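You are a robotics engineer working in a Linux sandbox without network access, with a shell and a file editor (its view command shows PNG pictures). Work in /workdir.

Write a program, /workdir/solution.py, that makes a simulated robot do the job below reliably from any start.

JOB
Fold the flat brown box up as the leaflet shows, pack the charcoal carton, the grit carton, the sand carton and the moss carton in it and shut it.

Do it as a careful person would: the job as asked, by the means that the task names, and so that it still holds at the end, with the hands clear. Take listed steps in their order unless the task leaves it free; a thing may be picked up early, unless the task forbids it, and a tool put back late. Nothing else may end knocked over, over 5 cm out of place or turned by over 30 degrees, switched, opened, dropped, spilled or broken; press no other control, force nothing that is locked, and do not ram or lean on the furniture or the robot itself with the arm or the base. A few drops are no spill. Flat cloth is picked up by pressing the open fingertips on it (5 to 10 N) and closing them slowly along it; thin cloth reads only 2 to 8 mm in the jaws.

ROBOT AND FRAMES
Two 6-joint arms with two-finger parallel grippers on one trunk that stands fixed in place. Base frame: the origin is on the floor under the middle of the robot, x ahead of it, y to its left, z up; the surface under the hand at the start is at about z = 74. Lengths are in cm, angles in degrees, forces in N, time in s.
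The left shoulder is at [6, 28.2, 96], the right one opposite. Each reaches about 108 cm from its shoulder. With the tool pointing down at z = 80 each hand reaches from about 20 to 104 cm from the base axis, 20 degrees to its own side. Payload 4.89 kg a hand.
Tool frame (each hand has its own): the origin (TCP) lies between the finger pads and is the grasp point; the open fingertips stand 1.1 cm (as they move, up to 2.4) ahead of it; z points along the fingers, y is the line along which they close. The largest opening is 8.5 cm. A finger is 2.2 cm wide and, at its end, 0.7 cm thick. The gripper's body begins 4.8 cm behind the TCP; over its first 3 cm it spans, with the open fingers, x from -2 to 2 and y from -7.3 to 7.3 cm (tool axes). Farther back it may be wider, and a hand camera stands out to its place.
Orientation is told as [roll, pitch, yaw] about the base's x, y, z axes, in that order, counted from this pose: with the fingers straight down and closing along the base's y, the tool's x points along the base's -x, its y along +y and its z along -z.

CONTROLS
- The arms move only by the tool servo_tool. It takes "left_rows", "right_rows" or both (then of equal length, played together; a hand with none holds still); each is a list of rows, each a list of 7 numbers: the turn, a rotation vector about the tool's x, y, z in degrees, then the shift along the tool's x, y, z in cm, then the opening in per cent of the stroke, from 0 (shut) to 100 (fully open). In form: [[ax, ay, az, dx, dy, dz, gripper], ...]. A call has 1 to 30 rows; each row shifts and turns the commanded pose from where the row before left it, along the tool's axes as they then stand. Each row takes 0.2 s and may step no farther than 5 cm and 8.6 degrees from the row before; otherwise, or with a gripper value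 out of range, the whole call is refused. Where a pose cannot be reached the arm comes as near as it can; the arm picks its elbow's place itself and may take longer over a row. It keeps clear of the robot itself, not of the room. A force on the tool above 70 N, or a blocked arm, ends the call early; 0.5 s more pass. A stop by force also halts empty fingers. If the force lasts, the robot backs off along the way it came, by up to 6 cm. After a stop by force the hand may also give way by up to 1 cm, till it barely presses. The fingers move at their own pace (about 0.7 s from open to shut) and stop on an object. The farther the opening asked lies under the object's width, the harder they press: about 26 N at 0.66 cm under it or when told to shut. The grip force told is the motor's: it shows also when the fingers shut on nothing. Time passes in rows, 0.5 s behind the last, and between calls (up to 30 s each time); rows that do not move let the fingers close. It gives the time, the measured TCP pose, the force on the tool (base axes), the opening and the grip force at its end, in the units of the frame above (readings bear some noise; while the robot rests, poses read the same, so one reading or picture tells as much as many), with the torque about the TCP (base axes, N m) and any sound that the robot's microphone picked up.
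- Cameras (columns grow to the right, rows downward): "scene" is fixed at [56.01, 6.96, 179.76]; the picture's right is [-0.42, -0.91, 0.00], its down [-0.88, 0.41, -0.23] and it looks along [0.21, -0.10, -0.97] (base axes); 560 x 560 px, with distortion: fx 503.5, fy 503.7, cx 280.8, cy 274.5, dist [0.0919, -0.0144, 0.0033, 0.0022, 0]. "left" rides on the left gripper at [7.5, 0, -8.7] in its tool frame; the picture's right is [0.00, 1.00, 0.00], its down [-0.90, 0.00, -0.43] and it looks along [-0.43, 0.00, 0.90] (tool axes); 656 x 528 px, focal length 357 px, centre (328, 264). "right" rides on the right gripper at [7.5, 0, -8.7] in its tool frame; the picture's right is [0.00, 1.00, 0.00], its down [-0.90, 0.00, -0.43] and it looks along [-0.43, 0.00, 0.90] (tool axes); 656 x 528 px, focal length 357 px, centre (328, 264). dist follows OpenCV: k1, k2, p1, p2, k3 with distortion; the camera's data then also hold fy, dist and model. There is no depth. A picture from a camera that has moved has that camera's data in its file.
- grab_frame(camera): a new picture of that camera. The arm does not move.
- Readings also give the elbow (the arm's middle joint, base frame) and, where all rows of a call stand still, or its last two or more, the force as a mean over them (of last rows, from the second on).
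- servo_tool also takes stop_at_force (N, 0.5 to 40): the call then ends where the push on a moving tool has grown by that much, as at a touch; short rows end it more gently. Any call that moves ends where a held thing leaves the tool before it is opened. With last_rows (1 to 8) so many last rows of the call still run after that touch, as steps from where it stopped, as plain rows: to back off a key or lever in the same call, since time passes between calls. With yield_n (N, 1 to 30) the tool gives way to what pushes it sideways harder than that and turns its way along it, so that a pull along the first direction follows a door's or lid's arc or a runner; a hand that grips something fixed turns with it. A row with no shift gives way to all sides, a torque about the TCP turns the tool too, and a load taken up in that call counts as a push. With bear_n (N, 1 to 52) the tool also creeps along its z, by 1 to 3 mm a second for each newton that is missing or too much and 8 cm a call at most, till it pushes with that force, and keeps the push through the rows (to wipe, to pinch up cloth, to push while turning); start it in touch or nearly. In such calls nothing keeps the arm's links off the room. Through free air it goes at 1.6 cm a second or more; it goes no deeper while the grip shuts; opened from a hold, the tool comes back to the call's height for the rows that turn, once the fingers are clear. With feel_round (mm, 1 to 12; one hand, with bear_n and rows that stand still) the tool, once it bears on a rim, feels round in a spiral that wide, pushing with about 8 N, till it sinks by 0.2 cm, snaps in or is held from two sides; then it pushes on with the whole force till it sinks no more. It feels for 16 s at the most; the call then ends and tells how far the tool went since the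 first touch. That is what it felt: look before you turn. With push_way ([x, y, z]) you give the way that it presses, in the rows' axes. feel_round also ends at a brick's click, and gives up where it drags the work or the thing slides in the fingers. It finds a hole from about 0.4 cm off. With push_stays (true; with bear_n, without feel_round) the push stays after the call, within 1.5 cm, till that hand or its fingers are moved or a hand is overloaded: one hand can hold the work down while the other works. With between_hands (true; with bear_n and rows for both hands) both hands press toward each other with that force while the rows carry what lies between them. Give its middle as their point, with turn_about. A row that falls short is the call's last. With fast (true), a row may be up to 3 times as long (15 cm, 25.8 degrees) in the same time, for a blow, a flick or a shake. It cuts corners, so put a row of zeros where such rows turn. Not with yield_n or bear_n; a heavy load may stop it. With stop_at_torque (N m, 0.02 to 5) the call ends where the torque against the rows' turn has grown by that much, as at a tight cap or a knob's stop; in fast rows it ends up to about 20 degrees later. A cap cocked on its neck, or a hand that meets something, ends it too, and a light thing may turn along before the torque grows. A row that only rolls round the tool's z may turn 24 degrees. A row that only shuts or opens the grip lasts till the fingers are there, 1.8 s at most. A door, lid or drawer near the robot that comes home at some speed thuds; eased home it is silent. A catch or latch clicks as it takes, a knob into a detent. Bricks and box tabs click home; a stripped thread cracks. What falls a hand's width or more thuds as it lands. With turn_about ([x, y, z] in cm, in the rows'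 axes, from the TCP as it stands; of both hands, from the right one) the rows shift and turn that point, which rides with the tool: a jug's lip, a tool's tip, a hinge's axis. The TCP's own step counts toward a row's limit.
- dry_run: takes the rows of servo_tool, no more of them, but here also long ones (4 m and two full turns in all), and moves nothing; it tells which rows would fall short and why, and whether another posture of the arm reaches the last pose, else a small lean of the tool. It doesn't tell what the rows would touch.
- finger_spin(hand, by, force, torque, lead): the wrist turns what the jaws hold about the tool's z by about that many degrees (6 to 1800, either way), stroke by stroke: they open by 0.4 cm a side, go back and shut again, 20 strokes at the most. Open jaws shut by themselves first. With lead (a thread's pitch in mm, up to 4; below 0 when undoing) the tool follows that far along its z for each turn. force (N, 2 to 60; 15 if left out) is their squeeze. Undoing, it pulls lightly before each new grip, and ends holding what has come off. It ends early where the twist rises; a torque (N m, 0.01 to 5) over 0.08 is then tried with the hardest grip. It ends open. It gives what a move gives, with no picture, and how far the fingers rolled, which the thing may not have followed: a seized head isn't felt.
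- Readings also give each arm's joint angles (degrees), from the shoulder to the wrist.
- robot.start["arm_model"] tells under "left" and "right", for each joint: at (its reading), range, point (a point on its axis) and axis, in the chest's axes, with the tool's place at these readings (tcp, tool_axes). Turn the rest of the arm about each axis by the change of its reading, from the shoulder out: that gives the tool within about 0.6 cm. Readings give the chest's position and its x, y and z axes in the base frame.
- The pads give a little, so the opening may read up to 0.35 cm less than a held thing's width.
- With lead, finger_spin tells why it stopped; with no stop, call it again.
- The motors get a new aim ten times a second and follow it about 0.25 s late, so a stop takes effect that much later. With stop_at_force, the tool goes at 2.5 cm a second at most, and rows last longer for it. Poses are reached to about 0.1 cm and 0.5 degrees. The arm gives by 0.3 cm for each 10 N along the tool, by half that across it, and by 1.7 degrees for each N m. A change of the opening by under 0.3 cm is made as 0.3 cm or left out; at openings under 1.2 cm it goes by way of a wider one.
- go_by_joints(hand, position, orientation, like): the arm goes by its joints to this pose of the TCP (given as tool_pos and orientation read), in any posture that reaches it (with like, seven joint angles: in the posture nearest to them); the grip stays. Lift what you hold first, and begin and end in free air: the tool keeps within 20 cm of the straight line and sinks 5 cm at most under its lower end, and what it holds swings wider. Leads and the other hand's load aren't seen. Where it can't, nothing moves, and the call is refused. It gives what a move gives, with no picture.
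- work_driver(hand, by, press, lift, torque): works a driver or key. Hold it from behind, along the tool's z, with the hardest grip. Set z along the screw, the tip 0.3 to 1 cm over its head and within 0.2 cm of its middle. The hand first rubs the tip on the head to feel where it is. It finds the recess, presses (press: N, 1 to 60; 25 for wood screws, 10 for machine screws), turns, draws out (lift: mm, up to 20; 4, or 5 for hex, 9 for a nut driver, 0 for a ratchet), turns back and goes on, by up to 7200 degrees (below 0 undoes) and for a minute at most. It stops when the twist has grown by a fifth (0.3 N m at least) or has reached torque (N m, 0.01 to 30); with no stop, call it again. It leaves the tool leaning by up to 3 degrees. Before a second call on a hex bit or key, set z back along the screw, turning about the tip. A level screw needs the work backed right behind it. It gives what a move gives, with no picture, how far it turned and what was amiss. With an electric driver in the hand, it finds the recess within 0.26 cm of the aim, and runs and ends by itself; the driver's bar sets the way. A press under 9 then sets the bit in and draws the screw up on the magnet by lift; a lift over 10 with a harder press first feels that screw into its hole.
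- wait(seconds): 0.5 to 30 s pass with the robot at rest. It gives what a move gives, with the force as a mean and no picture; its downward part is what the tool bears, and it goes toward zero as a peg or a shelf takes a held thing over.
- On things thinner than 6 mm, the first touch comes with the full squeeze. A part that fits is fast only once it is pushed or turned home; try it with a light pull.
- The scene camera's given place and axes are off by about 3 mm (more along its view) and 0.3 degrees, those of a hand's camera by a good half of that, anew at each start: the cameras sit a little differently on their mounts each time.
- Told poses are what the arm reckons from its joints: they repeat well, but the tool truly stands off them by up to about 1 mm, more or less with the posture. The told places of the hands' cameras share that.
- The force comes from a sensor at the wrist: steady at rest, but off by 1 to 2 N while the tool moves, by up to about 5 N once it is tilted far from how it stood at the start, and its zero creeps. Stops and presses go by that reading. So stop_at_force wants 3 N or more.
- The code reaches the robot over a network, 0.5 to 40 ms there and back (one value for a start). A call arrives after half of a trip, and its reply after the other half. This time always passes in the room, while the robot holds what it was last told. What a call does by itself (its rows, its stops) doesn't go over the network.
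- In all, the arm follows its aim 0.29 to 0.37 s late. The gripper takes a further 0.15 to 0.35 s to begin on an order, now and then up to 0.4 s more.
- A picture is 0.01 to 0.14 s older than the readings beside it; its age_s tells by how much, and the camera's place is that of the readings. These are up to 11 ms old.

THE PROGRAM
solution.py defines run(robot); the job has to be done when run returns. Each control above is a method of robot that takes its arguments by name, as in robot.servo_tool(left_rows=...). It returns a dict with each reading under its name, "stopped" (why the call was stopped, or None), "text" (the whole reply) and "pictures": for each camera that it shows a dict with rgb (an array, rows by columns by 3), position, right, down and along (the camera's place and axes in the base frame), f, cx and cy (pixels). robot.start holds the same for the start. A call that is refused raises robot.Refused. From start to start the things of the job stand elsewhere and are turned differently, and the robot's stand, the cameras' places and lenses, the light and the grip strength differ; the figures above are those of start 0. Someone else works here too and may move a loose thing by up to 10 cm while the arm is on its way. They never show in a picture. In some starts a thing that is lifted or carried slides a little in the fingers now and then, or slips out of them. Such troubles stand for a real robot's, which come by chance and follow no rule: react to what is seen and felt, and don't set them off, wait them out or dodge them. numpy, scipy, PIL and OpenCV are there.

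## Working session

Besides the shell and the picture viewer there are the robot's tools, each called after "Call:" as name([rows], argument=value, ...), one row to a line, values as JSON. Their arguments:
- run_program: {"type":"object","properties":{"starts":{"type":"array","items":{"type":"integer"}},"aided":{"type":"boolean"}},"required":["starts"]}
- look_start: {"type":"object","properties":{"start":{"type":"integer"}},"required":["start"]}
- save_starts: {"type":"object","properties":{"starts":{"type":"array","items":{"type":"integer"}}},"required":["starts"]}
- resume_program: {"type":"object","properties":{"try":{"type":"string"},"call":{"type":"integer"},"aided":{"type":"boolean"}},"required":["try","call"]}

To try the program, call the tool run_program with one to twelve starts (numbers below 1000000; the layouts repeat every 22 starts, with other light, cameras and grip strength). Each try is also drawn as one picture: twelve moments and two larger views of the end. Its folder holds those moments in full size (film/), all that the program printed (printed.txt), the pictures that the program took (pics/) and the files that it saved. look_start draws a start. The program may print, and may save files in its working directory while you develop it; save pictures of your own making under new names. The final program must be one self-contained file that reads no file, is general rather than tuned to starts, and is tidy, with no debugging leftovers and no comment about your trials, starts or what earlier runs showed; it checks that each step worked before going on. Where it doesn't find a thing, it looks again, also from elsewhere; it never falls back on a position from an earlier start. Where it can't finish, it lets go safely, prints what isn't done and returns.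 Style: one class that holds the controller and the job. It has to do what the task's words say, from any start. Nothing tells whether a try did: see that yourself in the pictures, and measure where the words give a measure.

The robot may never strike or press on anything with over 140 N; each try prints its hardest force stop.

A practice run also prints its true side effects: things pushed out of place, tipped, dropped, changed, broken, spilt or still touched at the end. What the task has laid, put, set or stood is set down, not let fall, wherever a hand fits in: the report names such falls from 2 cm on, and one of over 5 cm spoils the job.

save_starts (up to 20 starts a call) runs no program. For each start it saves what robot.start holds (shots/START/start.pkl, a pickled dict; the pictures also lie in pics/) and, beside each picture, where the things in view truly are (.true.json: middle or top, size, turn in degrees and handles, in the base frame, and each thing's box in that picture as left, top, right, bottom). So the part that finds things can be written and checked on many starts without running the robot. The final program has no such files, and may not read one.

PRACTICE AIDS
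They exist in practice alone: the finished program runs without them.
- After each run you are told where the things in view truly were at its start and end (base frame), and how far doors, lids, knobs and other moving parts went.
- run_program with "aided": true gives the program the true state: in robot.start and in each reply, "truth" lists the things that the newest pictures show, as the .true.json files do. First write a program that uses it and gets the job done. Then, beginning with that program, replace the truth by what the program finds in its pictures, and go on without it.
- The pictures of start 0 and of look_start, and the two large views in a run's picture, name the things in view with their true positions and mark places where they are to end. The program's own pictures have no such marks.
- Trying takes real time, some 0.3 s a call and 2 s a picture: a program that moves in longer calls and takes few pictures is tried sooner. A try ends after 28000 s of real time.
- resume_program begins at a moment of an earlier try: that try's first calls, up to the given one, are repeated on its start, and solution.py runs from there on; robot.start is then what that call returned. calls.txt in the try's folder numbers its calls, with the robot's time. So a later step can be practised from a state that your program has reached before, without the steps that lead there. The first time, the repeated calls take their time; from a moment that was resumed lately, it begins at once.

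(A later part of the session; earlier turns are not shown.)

```bash
cd /workdir/dev; cat p5.py dbg.py x2.py mk.sh sm.sh last.sh
```

```text
    # ------------------------------------------------------------------ handling cartons

    def in_box(self, place):
        return bool(abs(self.to_box(vec(*place[:2]))[:2]).max() < 8.65)

    def slot(self, name):
        return np.array([*placed(vec(*CARTON_SLOT[name]), self.box)[:2], self.box[2] + 90])

    def room(self, solids):
        """Each cell's distance from the nearest of the solids."""
        return cv2.distanceTransform(1 - self.footprint(solids), cv2.DIST_L2, 5) * CELL

    def grasp_position(self, place, axes, span):
        height = 0.7 + 1.1 * abs(axes[2, 0]) + CARD * self.in_box(place)
        return vec(*place[:2], TABLE + height) - axes[:, 2] * self.tip_length(span)

    def can_work(self, hand, place, axes, span):
        """Whether a hand reaches a carton so, with its wrist in range and off the things beside the mat."""
        position = self.grasp_position(place, axes, span)
        parts = [(position + axes @ point, radius) for point, radius in HAND_PARTS]
        parts.append((self.forearm_end(hand, position, axes) + vec(0, 2), 4.5))
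        return (min(self.spare_reach(hand, position + rise * UP, axes) for rise in (0, 3)) > 1.1
                and axes[0, 0] < cos(24) * np.linalg.norm(axes[:2, 0])
                and all(z - r > TABLE + 2.8 for (_, _, z), r in parts)
                and all(np.hypot(max(self.mat_left + 10 - y, 0), max(z - TABLE - 16, 0)) > r + 1.3 for (_, y, z), r in parts)
                and (hand == "left" or place[1] < self.box[1] + 18))

    def grasps(self, name):
        """The ways to take a carton, each as its cost and (hand, axes, span between the fingers)."""
        place = self.cartons[name]
        walls = [placed(s, self.box) for s in self.panels(self.creases).values() if s[:, 2].min() < 3 < s[:, 2].max()]
        room = self.room(walls + [placed(CARTON_SOLID, p) for p in self.other_cartons(name)])
        options = []
        for hand, quarter, lean in product(HANDS, range(4), range(-48, 49, 2)):
            yaw, span = wrap(place[2] + 90 * quarter), CARTON[1 - quarter % 2]
            axes = tool(yaw, lean, (cos(yaw), sin(yaw)))
            if self.can_work(hand, place, axes, span):
                fingers = placed(block((-1.3, 0, 1.3), (-span / 2 - 1.7, span / 2 + 1.7)), (*place[:2], yaw))
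                gap = self.sample(room, (fingers[None, :, 1::-1] - GRID[0, 0, ::-1]) / CELL).min()
                cost = abs(lean) + abs(yaw) / 20 + 25 * (quarter % 2) + 12 * (hand == "right") + 200 * max(0, 0.5 - gap)
                options.append((cost, (hand, axes, span)))
        if not options:
            raise RuntimeError(f"the {name} carton is out of reach")
        return sorted(options, key=lambda option: option[0])

    def other_cartons(self, name):
        return [place for other, place in {**self.cartons, **self.packed}.items() if other != name]

    def pick(self, name, hand, axes, span):
        """Check from close by that a carton is still there, and grip it. Tells whether it is held."""
        place, opening = self.cartons[name], span + 1.8
        hover = self.within_reach(hand, self.grasp_position(place, axes, span) - 10 * axes[:, 2], axes)
        self.go(hand, self.over(hand, (hover, axes, opening), 18) + STAY)
        seen = self.fit_carton(self.hide_packed(self.look(hand)[0]), place)
        if seen is None or apart(seen[0], place) > 1.5:
            return False
        self.cartons[name] = seen[0]
        axes = turn(UP, seen[0][2] - place[2]) @ axes
        position = self.grasp_position(seen[0], axes, span)
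        self.go(hand, [(position + (5.5 if self.in_box(place) else 2.5) * UP, axes, None)])
        if not self.move(**{hand: [(position, None, None)]}, step=0.5, stop_at_force=7):
            return False
        self.move(**{hand: [(None, None, span - 1.0)] + STAY})
        return abs(self.width(hand) - span + 0.1) < 0.4

    def carry(self, hand, axes, span, place, goal):
        """Take a held carton from a place to a goal, no higher than it has to be, and set it down.

        Tells whether the fingers may open: the carton is down, or it is no longer in them.
        """
        twist = goal[2] - place[2]
        start, end = self.grasp_position(place, axes, span), self.grasp_position(goal, turn(UP, twist) @ axes, span)
        gate = end
        if self.in_box(goal) and not self.in_box(start):
            gate = end + (vec(0, 11) if hand == "left" else vec(8, 0))
        track = np.vstack([np.linspace(start, gate, int(max(apart(start, gate) / 3, abs(twist) / 8)) + 2),
                           np.linspace(gate, end, 5)[1:]])
        twists = np.minimum(np.arange(len(track)) / (len(track) - 5), 1) * twist
        rises = np.interp(abs(self.to_box(track)[:, :2]).max(1), (14.5, 16), (7, 3.2))
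        way = [(self.within_reach(hand, p + rise * UP, turn(UP, by) @ axes), turn(UP, by) @ axes, None)
               for p, rise, by in zip(track, rises, twists)]
        if self.move(**{hand: way}):
            self.move(**{hand: [(end - 0.15 * UP, None, None)]}, step=0.5, stop_at_force=4)
        return self.width(hand) < span - 0.6 or self.pose(hand)[0][2] < end[2] + 1.3

    def let_go(self, hand):
        self.move(**{hand: [(None, None, min(STROKE, max(self.opening[hand], self.width(hand) + 1.1)))] + STAY})
        position, axes = self.aim[hand]
        self.go(hand, [(position + 3 * UP, None, None), (self.within_reach(hand, position + 7 * UP, axes), None, None)])

    def shift_carton(self, name, grasp, goal):
        hand, axes, span = grasp
        lookout = self.aim["right"]
        if hand == "right":
            self.go("left", [(self.aim["left"][0] + vec(0, 14), None, None)])
        if self.pick(name, hand, axes, span):
            place = self.cartons[name]
            if not self.carry(hand, self.aim[hand][1], span, place, goal):
                self.carry(hand, self.aim[hand][1], span, goal, place)
        self.let_go(hand)
        if hand == "right":
            self.go(hand, self.over(hand, (*lookout, None), 14))

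    def free_spot(self, name, grasp, keep_clear):
        """The nearest place on the mat for a carton that is clear of everything and within easy reach."""
        hand, axes, span = grasp
        place = self.cartons[name]
        x, y = GRID[..., 0], GRID[..., 1]
        margin = np.minimum.reduce([self.room(keep_clear) - 5, x - self.mat_near - 3.5, self.mat_left - 1 - y,
                                    self.room([placed(CARTON_SOLID, p) for p in self.other_cartons(name)]) - 6])
        cost = np.hypot(x - place[0], y - place[1]) + 30 * np.maximum(-margin, 0)
        cost[np.hypot(x - SHOULDER[hand][0], y - SHOULDER[hand][1]) > 88] = np.inf
        for cell, twist in product(np.argsort(cost, None)[:5000:20], (0, 30, -30)):
            spot = np.array([x.flat[cell], y.flat[cell], place[2] + twist])
            if margin.flat[cell] > -1.8 and self.can_work(hand, spot, turn(UP, twist) @ axes, span):
                return spot
        raise RuntimeError(f"there is no room to put the {name} carton aside")

    def clear_bench(self):
        """Put aside the cartons that lie where the blank and the fingers are going."""
        for _ in range(10):
            blank = self.panels({}).values()
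            swept = [placed(s, p) for p in np.linspace(self.box, self.bench, 12) for s in blank]
            swept += [placed(s, self.bench) for s in FINGER_ROOM]
            cover = self.footprint(swept)
            in_way = [n for n, p in self.cartons.items() if (cover & self.footprint([placed(CARTON_SOLID, p)])).sum() > 12]
            if not in_way:
                return
            name = max(in_way, key=lambda n: self.cartons[n][1])
            _, grasp = self.grasps(name)[0]
            self.shift_carton(name, grasp, self.free_spot(name, grasp, swept))
            self.find_things()
        raise RuntimeError("the cartons could not be moved out of the blank's way")

    def plan_packing(self, name):
        """The grasp and the goal of a carton's next move: its place in the box, or a handier spot outside."""
        place, slot, options = self.cartons[name], self.slot(name), self.grasps(name)
        twist = wrap(slot[2] - place[2], 180)
        for (cost, (hand, axes, span)), by in product(options, (twist, wrap(twist + 180))):
            handy = cost < options[0][0] + 40 and span == CARTON[1] and axes[2, 2] < -cos(21)
            if handy and self.can_work(hand, slot, turn(UP, by) @ axes, span):
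                return (hand, axes, span), np.array([*slot[:2], place[2] + by])
        return options[0][1], self.free_spot(name, options[0][1], [placed(block((-12, 12), (-35, 12)), self.box)])

    def pack(self):
        """Lay the cartons in the box, two by two, and look after each move whether it lies right."""
        self.find_things()
        for name in CARTON_SLOT:
            for attempt in range(8):
                place, slot = self.cartons[name], self.slot(name)
                if apart(place, slot) < 0.9 and abs(wrap(slot[2] - place[2], 180)) < 12:
                    break
                self.shift_carton(name, *self.plan_packing(name))
                self.find_things(max(0, attempt - 1))
            else:
                raise RuntimeError(f"the {name} carton could not be laid in the box")
            self.packed[name] = self.cartons.pop(name)


# ---------------- dev only
import sys,pickle,builtins,traceback
np.set_printoptions(precision=2,suppress=True,linewidth=200)
_f=open('log.txt','w')
def log(*a):
    _f.write(' '.join(map(str,a))+'\n');_f.flush()
def print(*a): log('PRINT',*a);builtins.print(*a)
class Spy:
    def __init__(s,r): s.r=r;s.start=r.start;s.Refused=r.Refused;s.T={};s.n=0;s.note(r.start);s.pics=[];s.job=None
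    def note(s,r):
        t=r.get('truth') or []
        for x in (t if isinstance(t,list) else t['things']): s.T[x['name']]=x
    def hinges(s):
        b=s.T.get('flat brown box')
        if not b: return ''
        return f"true {b['centre']} {wrap(b['yaw']-180):.0f} tilt {b['tilt']} "+' '.join(''.join(w[0] for w in n[15:].split()).upper()+'=%.0f'%t['now'] for n,t in sorted(s.T.items()) if 'now' in t and 'box' in n and abs(t['now'])>1)
    def where(s): return '>'.join(f'{f.name}:{f.lineno}' for f in traceback.extract_stack()[:-2] if f.filename==__file__ and f.name not in('move','go','go_both','run','<listcomp>','look','wrapped'))[-60:]
    def grab_frame(s,camera):
        r=s.r.grab_frame(camera=camera);s.n+=1;s.note(r);j=s.job
        s.pics.append(dict(n=s.n,cam=camera,where=s.where(),T=dict(s.T),box=j.box.copy(),creases=dict(j.creases),width={h:j.width(h) for h in HANDS},mat=(j.mat_near,j.mat_left),packed=dict(j.packed),mount=dict(j.mount_error),pressing=j.pressing,clicks=j.clicks))
        pickle.dump(s.pics,open('pics.pkl','wb'))
        return r
    def wait(s,**k): s.n+=1;return s.r.wait(**k)
    def servo_tool(s,**k):
        r=s.r.servo_tool(**k);s.n+=1;j=s.job;j.reading=r
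        o=f"{s.n} t={r['time_s']:.0f} {s.where()}"
        for h in HANDS:
            if h+'_rows' in k: o+=f" {h[0]} {j.tip(h)} F{j.force(h).round(1)} w{j.width(h)}"
        if j.pressing and HOLDS[j.pressing][0]+'_rows' not in k: o+=f' pin{j.force(HOLDS[j.pressing][0]).round()}'.replace('.','')
        x=[l for l in r['text'].split('\n') if any(w in l for w in('heard','leant','short'))]
        log(o,r['stopped'] or '',*x)
        return r
def _wrap(name,after):
    f=getattr(BoxPacker,name)
    def wrapped(s,*a,**k):
        r=f(s,*a,**k);after(s,r,*a);return r
    setattr(BoxPacker,name,wrapped)
_wrap('see_box',lambda s,r,*a:log('  BOX',r,s.box,s.robot.hinges()))
_wrap('see_cartons',lambda s,r,*a:log('  CARTONS',r,*[f"{k} {p}"+(f" e{p[:2]-s.robot.T[k+' carton']['centre'][:2]}" if k+' carton' in s.robot.T else '') for k,p in s.cartons.items()]))
_wrap('stands',lambda s,r,p,n:log('  STANDS',n,r,round(float(s.score),2)))
def make(robot):
    spy=Spy(robot);spy.job=BoxPacker(spy);return spy.job
def _peek(s,r,*a):
    if 'truth' in s.robot.start and s.pressing: s.robot.grab_frame(HOLDS[s.pressing][0]);log('  ==',s.robot.hinges())
for _n in ('raise_front_wall','roll_front_wall','lock_tabs'): _wrap(_n,_peek)
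_wrap('inspect',lambda s,r,*a:log('  ==',s.robot.hinges()))
_wrap('calibrate',lambda s,r,*a:log('  CAL',s.box,*s.mount_error.values()))
def run(robot):
    c=make(robot)
    if type(robot).__name__=='Mock': robot.patch(c,globals())
    try: c.work()
    except Exception: log(traceback.format_exc());print('CRASH',traceback.format_exc()[-200:])
#!/bin/bash
cd /workdir/dev; cat p1.py p3.py p2.py p4.py $(ls p[5-9].py 2>/dev/null) > ../solution.py; [ -n "$1" ] && cat dbg.py $1 >> ../solution.py; python3 -m py_compile ../solution.py
#!/bin/bash
# summary of the last N runs
cd /workdir/dev; date +%T; for d in $(ls -d ../runs/* | sort -V | tail -${1:-1}); do ./last.sh $(basename $d) | grep -E "runs|PRINT|STANDS|STOP|${2:-zzz}" | grep -v touch | sed -E 's/ STANDS .* (True|False)/\1/; s/True//; s/PRINT //; s/Not done: ([^,]*).*/ND \1/' | tr '\n' '|'; echo; done
#!/bin/bash
# last.sh RUN  : compact log
cd /workdir; d=$(ls -d runs/*$1 | sort -V | tail -1); echo $d; sed -E -e 's/ [^ ]*>([^ >]*>[^ >]*) / \1 /; s/work:[0-9]+>//; s/ +/ /g; s/\[ /[/g; s/ \]/]/g; s/ w0.0//g; s/stopped in row ([0-9]+) \(([a-z])[a-z]+ hand\): /STOP\1\2 /; s/the force on the tool changed by as much.*/touch/; s/ LFE=90//;s/ RFE=90//;s/ LS=90//;s/ RS=90//;s/ FW=90//;s/ tilt 0//' $d/log.txt | cut -c1-200
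```

Call:
run_program(starts=[2,4,19,20], aided=true)

```text
start 2: the program ran to its end; ended at 258 s after 132 calls; force stops 0; side effects: none; picture: runs/035_start2/film.png
truly, at the start (base frame, cm): flat brown box middle [75.2, -25.1, 74.1], turned 150.0 degrees; charcoal carton middle [87.4, 7.7, 75.0], turned 85.0 degrees; flat brown box inside top [75.2, -25.2, 74.3], turned 150.0 degrees; grit carton middle [66.8, 1.7, 75.0], turned 25.0 degrees; sand carton middle [98.0, -3.0, 75.0], turned -178.0 degrees; moss carton middle [97.1, 10.1, 75.0], turned -1.0 degrees; flat brown box lid middle [64.2, -44.3, 74.1], turned to -0.0 degrees (shut 90.0, open 0.0); flat brown box left lid wing middle [73.0, -49.7, 74.1], turned to 0.0 degrees (shut 90.0, open 0.0); flat brown box back wall middle [69.6, -34.9, 74.1], turned to -0.0 degrees (shut 90.0, open 0.0); flat brown box lid flap middle [59.1, -53.3, 74.1], turned to 0.0 degrees (shut 90.0, open 0.0); flat brown box right lid wing middle [55.2, -39.5, 74.1], turned to 0.0 degrees (shut 90.0, open 0.0); finial middle [68.2, 23.4, 75.4], turned -90.0 degrees; flat brown box left back ear middle [79.5, -40.5, 74.1], turned to 0.0 degrees (shut 90.0, open 0.0); finial middle [72.8, 23.4, 75.4], turned -90.0 degrees; finial middle [68.2, 28.0, 75.4], turned -90.0 degrees; flat brown box right back ear middle [59.8, -29.2, 74.1], turned to 0.0 degrees (shut 90.0, open 0.0)
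truly, at the end (base frame, cm): flat brown box middle [70.1, -29.5, 74.1], turned 179.0 degrees; charcoal carton middle [87.4, 7.7, 75.0], turned 85.0 degrees; flat brown box inside top [70.1, -29.6, 74.3], turned 179.0 degrees; grit carton middle [66.8, 6.9, 75.0], turned 25.0 degrees; sand carton middle [98.0, -3.0, 75.0], turned -178.0 degrees; moss carton middle [97.1, 10.1, 75.0], turned -1.0 degrees; flat brown box inner wall middle [70.3, -15.4, 80.7], turned to 20.3 degrees (shut 90.0, open 0.0); flat brown box wall top middle [70.3, -16.7, 78.0], turned to 3.1 degrees (shut 90.0, open 0.0); flat brown box left back ear middle [76.1, -38.2, 77.1], turned to 82.7 degrees (shut 90.0, open 0.0); flat brown box right back ear middle [64.1, -37.8, 77.1], turned to 88.8 degrees (shut 90.0, open 0.0); flat brown box front wall middle [70.2, -18.9, 76.0], turned to 43.0 degrees (shut 90.0, open 0.0); flat brown box left front ear middle [76.2, -21.1, 77.1], turned to 88.5 degrees (shut 90.0, open 0.0); flat brown box left side middle [79.1, -29.6, 76.8], turned to 83.7 degrees (shut 90.0, open 0.0); flat brown box right front ear middle [64.2, -21.0, 77.1], turned to 88.1 degrees (shut 90.0, open 0.0); flat brown box right side middle [61.2, -29.4, 76.8], turned to 84.3 degrees (shut 90.0, open 0.0); flat brown box back wall middle [70.0, -40.8, 74.2], turned to 0.1 degrees (shut 90.0, open 0.0)
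truly, parts that move: flat brown box lid turns from 90 (shut) to 0 (open) degrees: -0 at the start, -0.2 to -0 on the way, 0 at the end; flat brown box left lid wing turns from 90 (shut) to 0 (open) degrees: 0 at the start, 0 to 0.6 on the way, 0.5 at the end; flat brown box back wall turns from 90 (shut) to 0 (open) degrees: -0 at the start, -0 to 0.3 on the way, 0.1 at the end; flat brown box lid flap turns from 90 (shut) to 0 (open) degrees: 0 at the start, 0 to 0.5 on the way, 0.4 at the end; flat brown box right lid wing turns from 90 (shut) to 0 (open) degrees: 0 at the start, 0 to 0.9 on the way, 0.9 at the end; flat brown box left back ear turns from 90 (shut) to 0 (open) degrees: 0 at the start, -78.9 to 167.4 on the way, 82.7 at the end; flat brown box right back ear turns from 90 (shut) to 0 (open) degrees: 0 at the start, -78.8 to 165.3 on the way, 88.8 at the end; flat brown box left side turns from 90 (shut) to 0 (open) degrees: -0 at the start, -0 to 161.4 on the way, 83.7 at the end
Setback: the front wall did not come up.
Setback: the front wall did not come up.
Setback: the left hand was held up (out of reach).
Not done: raising the front wall, rolling the front wall over, making room for the lid, locking the tabs, raising the back wall, folding the wings and the flap in, packing the cartons, shutting the lid.

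start 4: the program ran to its end; ended at 331 s after 180 calls; force stops 0; side effects: none; picture: runs/035_start4/film.png
truly, at the start (base frame, cm): flat brown box middle [82.4, -21.9, 74.2], turned -160.0 degrees; charcoal carton middle [79.7, 8.8, 75.0], turned -121.0 degrees; flat brown box inside top [82.5, -22.0, 74.3], turned -160.0 degrees; grit carton middle [90.8, 4.3, 75.0], turned -106.0 degrees; sand carton middle [90.4, 20.4, 75.0], turned -145.0 degrees; moss carton middle [99.8, 6.5, 75.0], turned 72.0 degrees; finial middle [73.2, 28.4, 75.4], turned -90.0 degrees; finial middle [73.2, 33.0, 75.4], turned -90.0 degrees; finial middle [77.8, 28.4, 75.4], turned -90.0 degrees; finial middle [77.8, 33.0, 75.4], turned -90.0 degrees; corner post middle [86.8, 31.5, 81.9], turned -90.0 degrees; corner post middle [91.4, 31.5, 81.9], turned -90.0 degrees; flat brown box right front ear middle [68.0, -15.1, 74.2], turned to 0.0 degrees (shut 90.0, open 0.0); flat brown box right side middle [71.8, -25.7, 74.2], turned to -0.0 degrees (shut 90.0, open 0.0); top frame middle [77.2, 47.2, 74.5], turned -90.0 degrees; corner post middle [96.0, 31.5, 81.9], turned -90.0 degrees
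truly, at the end (base frame, cm): flat brown box middle [74.7, -7.9, 74.4], turned -180.0 degrees; charcoal carton middle [79.7, 8.8, 75.0], turned -121.0 degrees; flat brown box inside top [74.7, -8.0, 74.6], turned -180.0 degrees; grit carton middle [90.8, 4.3, 75.0], turned -106.0 degrees; sand carton middle [90.4, 20.4, 75.0], turned -145.0 degrees; moss carton middle [99.8, 6.5, 75.0], turned 72.0 degrees; flat brown box inner wall middle [74.6, 2.4, 79.8], turned to 71.7 degrees (shut 90.0, open 0.0); flat brown box wall top middle [74.6, 4.7, 78.2], turned to 35.1 degrees (shut 90.0, open 0.0); flat brown box left back ear middle [80.5, -16.2, 77.3], turned to 88.4 degrees (shut 90.0, open 0.0); flat brown box left front ear middle [80.4, 0.6, 76.8], turned to 88.4 degrees (shut 90.0, open 0.0); flat brown box right back ear middle [68.9, -16.2, 77.3], turned to 87.9 degrees (shut 90.0, open 0.0); flat brown box front wall middle [74.6, 2.7, 76.0], turned to 45.8 degrees (shut 90.0, open 0.0); flat brown box right front ear middle [68.9, 0.6, 76.8], turned to 88.2 degrees (shut 90.0, open 0.0); flat brown box back wall middle [74.7, -19.2, 74.4], turned to -7.1 degrees (shut 90.0, open 0.0); flat brown box left side middle [83.4, -7.7, 77.1], turned to 89.2 degrees (shut 90.0, open 0.0); flat brown box lid middle [74.8, -30.0, 74.7], turned to 9.3 degrees (shut 90.0, open 0.0)
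truly, parts that move: flat brown box right front ear turns from 90 (shut) to 0 (open) degrees: 0 at the start, -43.7 to 165.3 on the way, 88.2 at the end; flat brown box right side turns from 90 (shut) to 0 (open) degrees: -0 at the start, -0.6 to 161 on the way, 89.2 at the end; flat brown box right back ear turns from 90 (shut) to 0 (open) degrees: -0 at the start, -78.6 to 166.6 on the way, 87.9 at the end; flat brown box right lid wing turns from 90 (shut) to 0 (open) degrees: -0 at the start, -0 to 1 on the way, 1 at the end; flat brown box back wall turns from 90 (shut) to 0 (open) degrees: -0.1 at the start, -23.3 to 0.3 on the way, -7.1 at the end; flat brown box inner wall turns from 90 (shut) to 0 (open) degrees: 0 at the start, 0 to 122 on the way, 71.7 at the end; flat brown box lid turns from 90 (shut) to 0 (open) degrees: 0.1 at the start, -0.2 to 32.7 on the way, 9.3 at the end; flat brown box wall top turns from 90 (shut) to 0 (open) degrees: -0 at the start, -0 to 62.8 on the way, 35.1 at the end
Setback: the front wall did not come up.
Setback: the tabs did not click home.
Setback: the box was not found under the holding hand.
Setback: the tabs did not click home.
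Not done: locking the tabs, raising the back wall, folding the wings and the flap in, packing the cartons, shutting the lid.

start 19: the program ran to its end; ended at 390 s after 231 calls; force stops 0; side effects: none; picture: runs/035_start19/film.png
truly, at the start (base frame, cm): flat brown box middle [84.6, -5.8, 74.2], turned 158.0 degrees; charcoal carton middle [64.1, 4.2, 75.0], turned 83.0 degrees; flat brown box inside top [84.6, -6.0, 74.3], turned 158.0 degrees; grit carton middle [76.2, 22.7, 75.0], turned -15.0 degrees; sand carton middle [93.7, 24.8, 75.0], turned 40.0 degrees; moss carton middle [66.7, 25.7, 75.0], turned -156.0 degrees; flat brown box right lid wing middle [66.9, -22.9, 74.1], turned to -0.0 degrees (shut 90.0, open 0.0); flat brown box lid middle [76.5, -26.4, 74.1], turned to 0.1 degrees (shut 90.0, open 0.0); flat brown box lid flap middle [72.7, -36.0, 74.1], turned to -0.0 degrees (shut 90.0, open 0.0); flat brown box right back ear middle [70.0, -12.1, 74.2], turned to -0.0 degrees (shut 90.0, open 0.0); flat brown box back wall middle [80.5, -16.3, 74.2], turned to -0.1 degrees (shut 90.0, open 0.0); flat brown box left lid wing middle [86.0, -30.5, 74.1], turned to -0.0 degrees (shut 90.0, open 0.0); finial middle [68.2, 43.4, 75.4], turned -90.0 degrees; finial middle [72.8, 43.4, 75.4], turned -90.0 degrees; finial middle [68.2, 48.0, 75.4], turned -90.0 degrees; flat brown box left back ear middle [91.0, -20.4, 74.2], turned to -0.0 degrees (shut 90.0, open 0.0)
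truly, at the end (base frame, cm): flat brown box middle [76.5, 11.0, 75.9], turned 166.0 degrees; charcoal carton middle [74.3, 31.9, 75.0], turned 85.0 degrees; flat brown box inside top [76.5, 10.8, 76.1], turned 166.0 degrees; grit carton middle [82.7, 20.0, 75.0], turned -24.0 degrees; sand carton middle [93.7, 24.8, 75.0], turned 40.0 degrees; moss carton middle [66.3, 26.8, 75.0], turned -162.0 degrees; flat brown box inner wall middle [78.8, 20.2, 82.2], turned to 71.1 degrees (shut 90.0, open 0.0); flat brown box wall top middle [79.4, 22.5, 80.9], turned to 34.7 degrees (shut 90.0, open 0.0); flat brown box right front ear middle [73.0, 20.3, 78.9], turned to 90.3 degrees (shut 90.0, open 0.0); flat brown box front wall middle [79.0, 21.0, 78.4], turned to 49.9 degrees (shut 90.0, open 0.0); flat brown box left front ear middle [84.0, 17.7, 78.9], turned to 88.4 degrees (shut 90.0, open 0.0); flat brown box right back ear middle [68.9, 4.1, 78.1], turned to 88.1 degrees (shut 90.0, open 0.0); flat brown box right side middle [68.1, 13.0, 78.6], turned to 91.4 degrees (shut 90.0, open 0.0); flat brown box left back ear middle [79.9, 1.4, 78.1], turned to 89.7 degrees (shut 90.0, open 0.0); flat brown box left side middle [84.8, 8.8, 78.6], turned to 91.4 degrees (shut 90.0, open 0.0); flat brown box back wall middle [73.8, 0.1, 74.8], turned to -12.5 degrees (shut 90.0, open 0.0)
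truly, parts that move: flat brown box right lid wing turns from 90 (shut) to 0 (open) degrees: -0 at the start, -0 to 1.4 on the way, 1.4 at the end; flat brown box lid turns from 90 (shut) to 0 (open) degrees: 0.1 at the start, -0.2 to 40.7 on the way, 15.1 at the end; flat brown box lid flap turns from 90 (shut) to 0 (open) degrees: -0 at the start, -0 to 1.2 on the way, 1.2 at the end; flat brown box right back ear turns from 90 (shut) to 0 (open) degrees: -0 at the start, -78.8 to 165.8 on the way, 88.1 at the end; flat brown box back wall turns from 90 (shut) to 0 (open) degrees: -0.1 at the start, -37.2 to 0.4 on the way, -12.5 at the end; flat brown box left lid wing turns from 90 (shut) to 0 (open) degrees: -0 at the start, -0 to 1 on the way, 0.8 at the end; flat brown box left back ear turns from 90 (shut) to 0 (open) degrees: -0 at the start, -78.7 to 168.9 on the way, 89.7 at the end; flat brown box right front ear turns from 90 (shut) to 0 (open) degrees: 0 at the start, -78.8 to 167.6 on the way, 90.3 at the end
Setback: the front wall did not come up.
Setback: the box and the cartons were not all found.
Setback: the tabs did not click home.
Setback: the tabs did not click home.
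Setback: the tabs did not click home.
Not done: locking the tabs, raising the back wall, folding the wings and the flap in, packing the cartons, shutting the lid.

start 20: the program ran to its end; ended at 314 s after 197 calls; force stops 0; side effects: none; picture: runs/035_start20/film.png
truly, at the start (base frame, cm): flat brown box middle [75.9, -30.9, 74.2], turned -177.0 degrees; charcoal carton middle [63.8, -2.9, 75.0], turned -47.0 degrees; flat brown box inside top [75.9, -31.1, 74.3], turned -177.0 degrees; grit carton middle [82.0, 2.3, 75.0], turned 167.0 degrees; sand carton middle [72.8, 3.1, 75.0], turned 132.0 degrees; moss carton middle [91.8, 7.9, 75.0], turned -104.0 degrees; flat brown box right side middle [64.6, -31.6, 74.2], turned to -0.0 degrees (shut 90.0, open 0.0); flat brown box right back ear middle [65.2, -42.8, 74.2], turned to -0.0 degrees (shut 90.0, open 0.0); finial middle [68.2, 23.4, 75.4], turned -90.0 degrees; flat brown box right front ear middle [63.9, -20.3, 74.2], turned to 0.0 degrees (shut 90.0, open 0.0); finial middle [68.2, 28.0, 75.4], turned -90.0 degrees; flat brown box right lid wing middle [66.9, -54.0, 74.1], turned to -0.0 degrees (shut 90.0, open 0.0); flat brown box back wall middle [76.5, -42.2, 74.2], turned to -0.1 degrees (shut 90.0, open 0.0); finial middle [72.8, 23.4, 75.4], turned -90.0 degrees; finial middle [72.8, 28.0, 75.4], turned -90.0 degrees; corner post middle [81.8, 26.5, 81.9], turned -90.0 degrees
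truly, at the end (base frame, cm): flat brown box middle [71.0, -6.2, 75.7], turned 178.0 degrees; charcoal carton middle [65.5, 11.9, 75.0], turned -47.0 degrees; flat brown box inside top [71.0, -6.4, 75.8], turned 178.0 degrees; grit carton middle [82.0, 2.2, 75.0], turned 167.0 degrees; sand carton middle [73.5, 6.8, 75.0], turned 130.0 degrees; moss carton middle [91.8, 7.9, 75.0], turned -104.0 degrees; flat brown box inner wall middle [71.4, 3.0, 82.3], turned to 71.2 degrees (shut 90.0, open 0.0); flat brown box wall top middle [71.5, 5.5, 81.1], turned to 34.0 degrees (shut 90.0, open 0.0); corner post middle [81.8, 26.5, 81.9], turned -90.0 degrees; flat brown box front wall middle [71.4, 3.9, 78.6], turned to 50.4 degrees (shut 90.0, open 0.0); flat brown box left front ear middle [77.1, 1.7, 79.0], turned to 88.9 degrees (shut 90.0, open 0.0); corner post middle [86.4, 26.5, 81.9], turned -90.0 degrees; flat brown box right front ear middle [65.6, 2.2, 79.0], turned to 88.5 degrees (shut 90.0, open 0.0); corner post middle [91.0, 26.5, 81.9], turned -90.0 degrees; finial middle [72.8, 23.4, 75.4], turned -90.0 degrees; flat brown box lid middle [70.1, -28.2, 74.1], turned to 9.2 degrees (shut 90.0, open 0.0)
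truly, parts that move: flat brown box right side turns from 90 (shut) to 0 (open) degrees: -0 at the start, -0.3 to 161.6 on the way, 89.3 at the end; flat brown box right back ear turns from 90 (shut) to 0 (open) degrees: -0 at the start, -78.9 to 165.1 on the way, 87.5 at the end; flat brown box right front ear turns from 90 (shut) to 0 (open) degrees: 0 at the start, -78.9 to 165.3 on the way, 88.5 at the end; flat brown box right lid wing turns from 90 (shut) to 0 (open) degrees: -0 at the start, -0 to 1.4 on the way, 1.4 at the end; flat brown box back wall turns from 90 (shut) to 0 (open) degrees: -0.1 at the start, -19.5 to 0.3 on the way, -7.6 at the end; flat brown box left side turns from 90 (shut) to 0 (open) degrees: -0 at the start, -0 to 161.3 on the way, 89.3 at the end; flat brown box left back ear turns from 90 (shut) to 0 (open) degrees: -0 at the start, -78.9 to 168.4 on the way, 88.3 at the end; flat brown box inner wall turns from 90 (shut) to 0 (open) degrees: 0 at the start, 0 to 121.8 on the way, 71.2 at the end
Setback: the front wall did not come up.
Setback: the tabs did not click home.
Setback: the box and the cartons were not all found.
Setback: the box and the cartons were not all found.
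Not done: locking the tabs, raising the back wall, folding the wings and the flap in, packing the cartons, shutting the lid.
```

```bash
cd /workdir/dev; for s in 2 4 19 20; do ./last.sh start$s | grep -E "runs|raise_front|PRINT" | head -14; done
```

```text
runs/035_start2
81 t=167 raise_front_wall:875>crack:807 l [0.01 21.06 0.03] F[-1.5 0.5 4.4] pin[-7 1 36] 
82 t=169 raise_front_wall:875>crack:811 l [0.08 20.1 0.02] F[-1. 6.1 6.6] pin[-7 0 36] 
83 t=170 raise_front_wall:875>crack:811 l [0.08 19.98 0.01] F[-0.7 13.4 6.8] pin[-7 -1 35] 
84 t=171 raise_front_wall:875>crack:811 l [0.12 19.93 0.03] F[-2.6 16. 7.1] pin[-6 -1 35] 
85 t=174 raise_front_wall:875>crack:818 l [-0. 17.15 4.31] F[-0.3 -0. 0.1] pin[-6 -2 35] 
86 t=176 raise_front_wall:875>crack:807 l [0.05 21.14 0.03] F[-2.3 1.6 4.4] pin[-6 -2 35] 
87 t=177 raise_front_wall:875>crack:811 l [0.07 20.09 0.02] F[0.3 4.1 6.1] pin[-6 -2 35] 
88 t=178 raise_front_wall:875>crack:811 l [0.08 19.89 0.02] F[-3.5 12. 6.5] pin[-5 -3 35] 
89 t=180 raise_front_wall:875>crack:811 l [0.12 19.79 0.03] F[-1.7 18.6 6.8] pin[-5 -4 35] 
90 t=183 raise_front_wall:875>crack:818 l [0.11 17.34 4.52] F[-0.5 7.6 5.9] pin[-5 -5 35] 
91 t=189 attempt:1012>raise_front_wall:878 l [0.02 9.39 3.91] F[-0.4 -0.4 -0.7] pin[-5 -5 35] 
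92 t=190 attempt:1012>raise_front_wall:878 l [0.03 9.41 3.92] F[-0.3 -0.3 -0.5] pin[-5 -4 35] 
PRINT Setback: the front wall did not come up.
runs/035_start4
68 t=146 raise_front_wall:875>crack:807 l [0.05 21.08 -0.08] F[-0.7 0.7 2.5] pin[-5 2 34] 
69 t=147 raise_front_wall:875>crack:811 l [0. 20.1 -0.09] F[-1.9 7.6 3.7] pin[-5 3 34] 
70 t=148 raise_front_wall:875>crack:811 l [0.03 19.97 -0.09] F[-0.9 14.1 4.2] pin[-5 -0 33] 
71 t=149 raise_front_wall:875>crack:811 l [0.09 19.91 -0.09] F[-1.9 15.6 3.8] pin[-5 -2 33] 
72 t=153 raise_front_wall:875>crack:818 l [0.07 17.44 4.53] F[-0. 7.2 4.] pin[-4 -2 33] 
73 t=159 attempt:1012>raise_front_wall:878 l [0.06 9.29 3.96] F[0.1 0.3 -0.7] pin[-4 -2 33] 
74 t=160 attempt:1012>raise_front_wall:878 l [0.07 9.32 3.96] F[-0.2 0.5 -0.9] pin[-4 -1 33] 
PRINT Setback: the front wall did not come up.
84 t=175 raise_front_wall:874>pin:781 l [1. 18.07 19.94] F[0.2 0.6 -0.5] 
90 t=185 raise_front_wall:875>crack:807 l [0.05 21.06 -0.08] F[0.1 0.7 0.1] pin[-8 1 34] 
91 t=187 raise_front_wall:875>crack:811 l [0.19 20.55 0.] F[0.2 17.9 4.7] pin[-5 -2 34] 
92 t=190 raise_front_wall:875>crack:818 l [0.06 17.59 4.4] F[1.3 4.2 0.] pin[-5 -2 35] 
93 t=197 attempt:1012>raise_front_wall:878 l [0.06 9.42 3.98] F[0.9 3.4 0.] pin[-4 -3 35] 
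runs/035_start19
87 t=180 raise_front_wall:875>crack:807 l [-0.09 21.03 0.] F[-0.9 1. 3.] pin[-7 -0 34] 
88 t=182 raise_front_wall:875>crack:811 l [-0.14 20.17 -0.01] F[-2.3 10. 4.2] pin[-6 -1 34] 
89 t=183 raise_front_wall:875>crack:811 l [-0.09 20.08 0.] F[-2.4 15. 4.6] pin[-6 -2 34] 
90 t=186 raise_front_wall:875>crack:818 l [-0.08 17.55 4.55] F[-1.1 7.1 5.2] pin[-5 -3 34] 
91 t=193 attempt:1012>raise_front_wall:878 l [-0.1 9.33 4.] F[0.6 0.2 0.1] pin[-6 -3 33] 
PRINT Setback: the front wall did not come up.
PRINT Setback: the box and the cartons were not all found.
129 t=228 raise_front_wall:874>pin:781 l [0.93 18.07 19.98] F[0.4 0.4 0.] 
135 t=238 raise_front_wall:875>crack:807 l [-0.09 21.06 0.] F[-1.7 -0.1 3.] pin[-10 0 34] 
136 t=239 raise_front_wall:875>crack:811 l [-0. 20.53 0.05] F[-1. 18. 4.8] pin[-7 -6 34] 
137 t=242 raise_front_wall:875>crack:818 l [-0.11 17.58 4.39] F[0.5 3.5 0.3] pin[-8 -6 35] 
138 t=249 attempt:1012>raise_front_wall:878 l [-0.09 9.46 3.98] F[0.6 4.1 -1.3] pin[-8 -6 35] 
PRINT Setback: the tabs did not click home.
runs/035_start20
89 t=170 raise_front_wall:875>crack:807 l [0.03 21.09 0.] F[-1.2 1.8 3.3] pin[-5 1 35] 
90 t=172 raise_front_wall:875>crack:811 l [0.07 20.18 0.01] F[-0.5 9.7 6.1] pin[-5 1 34] 
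91 t=173 raise_front_wall:875>crack:811 l [0.12 20.09 0.] F[-1.7 16.3 6.] pin[-4 -1 34] 
92 t=176 raise_front_wall:875>crack:818 l [0.11 17.57 4.55] F[-0. 7.1 5.2] pin[-4 -2 34] 
93 t=182 attempt:1012>raise_front_wall:878 l [0.09 9.31 3.99] F[0.2 0.3 -0.8] pin[-5 -2 34] 
94 t=183 attempt:1012>raise_front_wall:878 l [0.09 9.34 3.96] F[-0. -0.2 -1.] pin[-4 -2 34] 
PRINT Setback: the front wall did not come up.
104 t=198 raise_front_wall:874>pin:781 l [1.05 18.02 20.] F[0.3 0.1 -0.9] 
110 t=208 raise_front_wall:875>crack:807 l [-0.01 21.1 0.01] F[-1.1 0.3 2.3] pin[-8 1 35] 
111 t=209 raise_front_wall:875>crack:811 l [0.13 20.62 0.05] F[-0.4 17.8 4.6] pin[-6 -5 33] 
112 t=213 raise_front_wall:875>crack:818 l [0.07 17.64 4.43] F[1.4 2.7 0.5] pin[-5 -4 34] 
113 t=219 attempt:1012>raise_front_wall:878 l [0.01 9.51 3.95] F[-0.7 5. -1.4] pin[-5 -5 34] 
114 t=220 attempt:1012>raise_front_wall:878 l [0.01 9.5 3.95] F[-0.5 5.5 -1.3] pin[-5 -5 34] 
```

```bash
cd /workdir; ls runs/033_start2 runs/035_start4 runs/035_start4/film; ls dev; ls runs
```

```text
runs/033_start2:
calls.txt
film
film.png
log.txt
pics
pics.pkl
printed.txt
solution.py

runs/035_start4:
calls.txt
film
film.png
log.txt
pics
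pics.pkl
printed.txt
solution.py

runs/035_start4/film:
00_0s.png
01_23s.png
02_38s.png
03_62s.png
04_88s.png
05_118s.png
06_139s.png
07_173s.png
08_220s.png
09_261s.png
10_287s.png
11_331s.png
a.png
allmock.sh
b.png
common.py
data.py
dbg.py
ed.py
kin.py
last.sh
leaf.png
m0.png
m1.png
m2.png
m3.png
mk.sh
mock.py
mont.py
old
p1.py
p2.py
p3.py
p4.py
p5.py
p6.py
p7.py
r.png
sm.sh
t.py
tab.py
vt.py
x1.py
x2.py
003_start0
004_start17
005_start17
006_start17
007_start17
008_start17
009_start17
010_start17
011_start17
012_start17
013_start17
014_start17
014_start8
015_start17
016_start17
017_start17
018_start17
019_start17
020_start17
021_start17
022_start17
023_start17
024_start17
025_start17
026_start17
027_start17
028_start17
029_start17
030_start11
030_start15
030_start19
030_start2
030_start20
030_start3
030_start4
030_start6
031_start17
031_start2
031_start4
032_start17
032_start2
033_start19
033_start2
033_start20
033_start4
034_start19
034_start2
034_start20
034_start4
035_start19
035_start2
035_start20
035_start4
```

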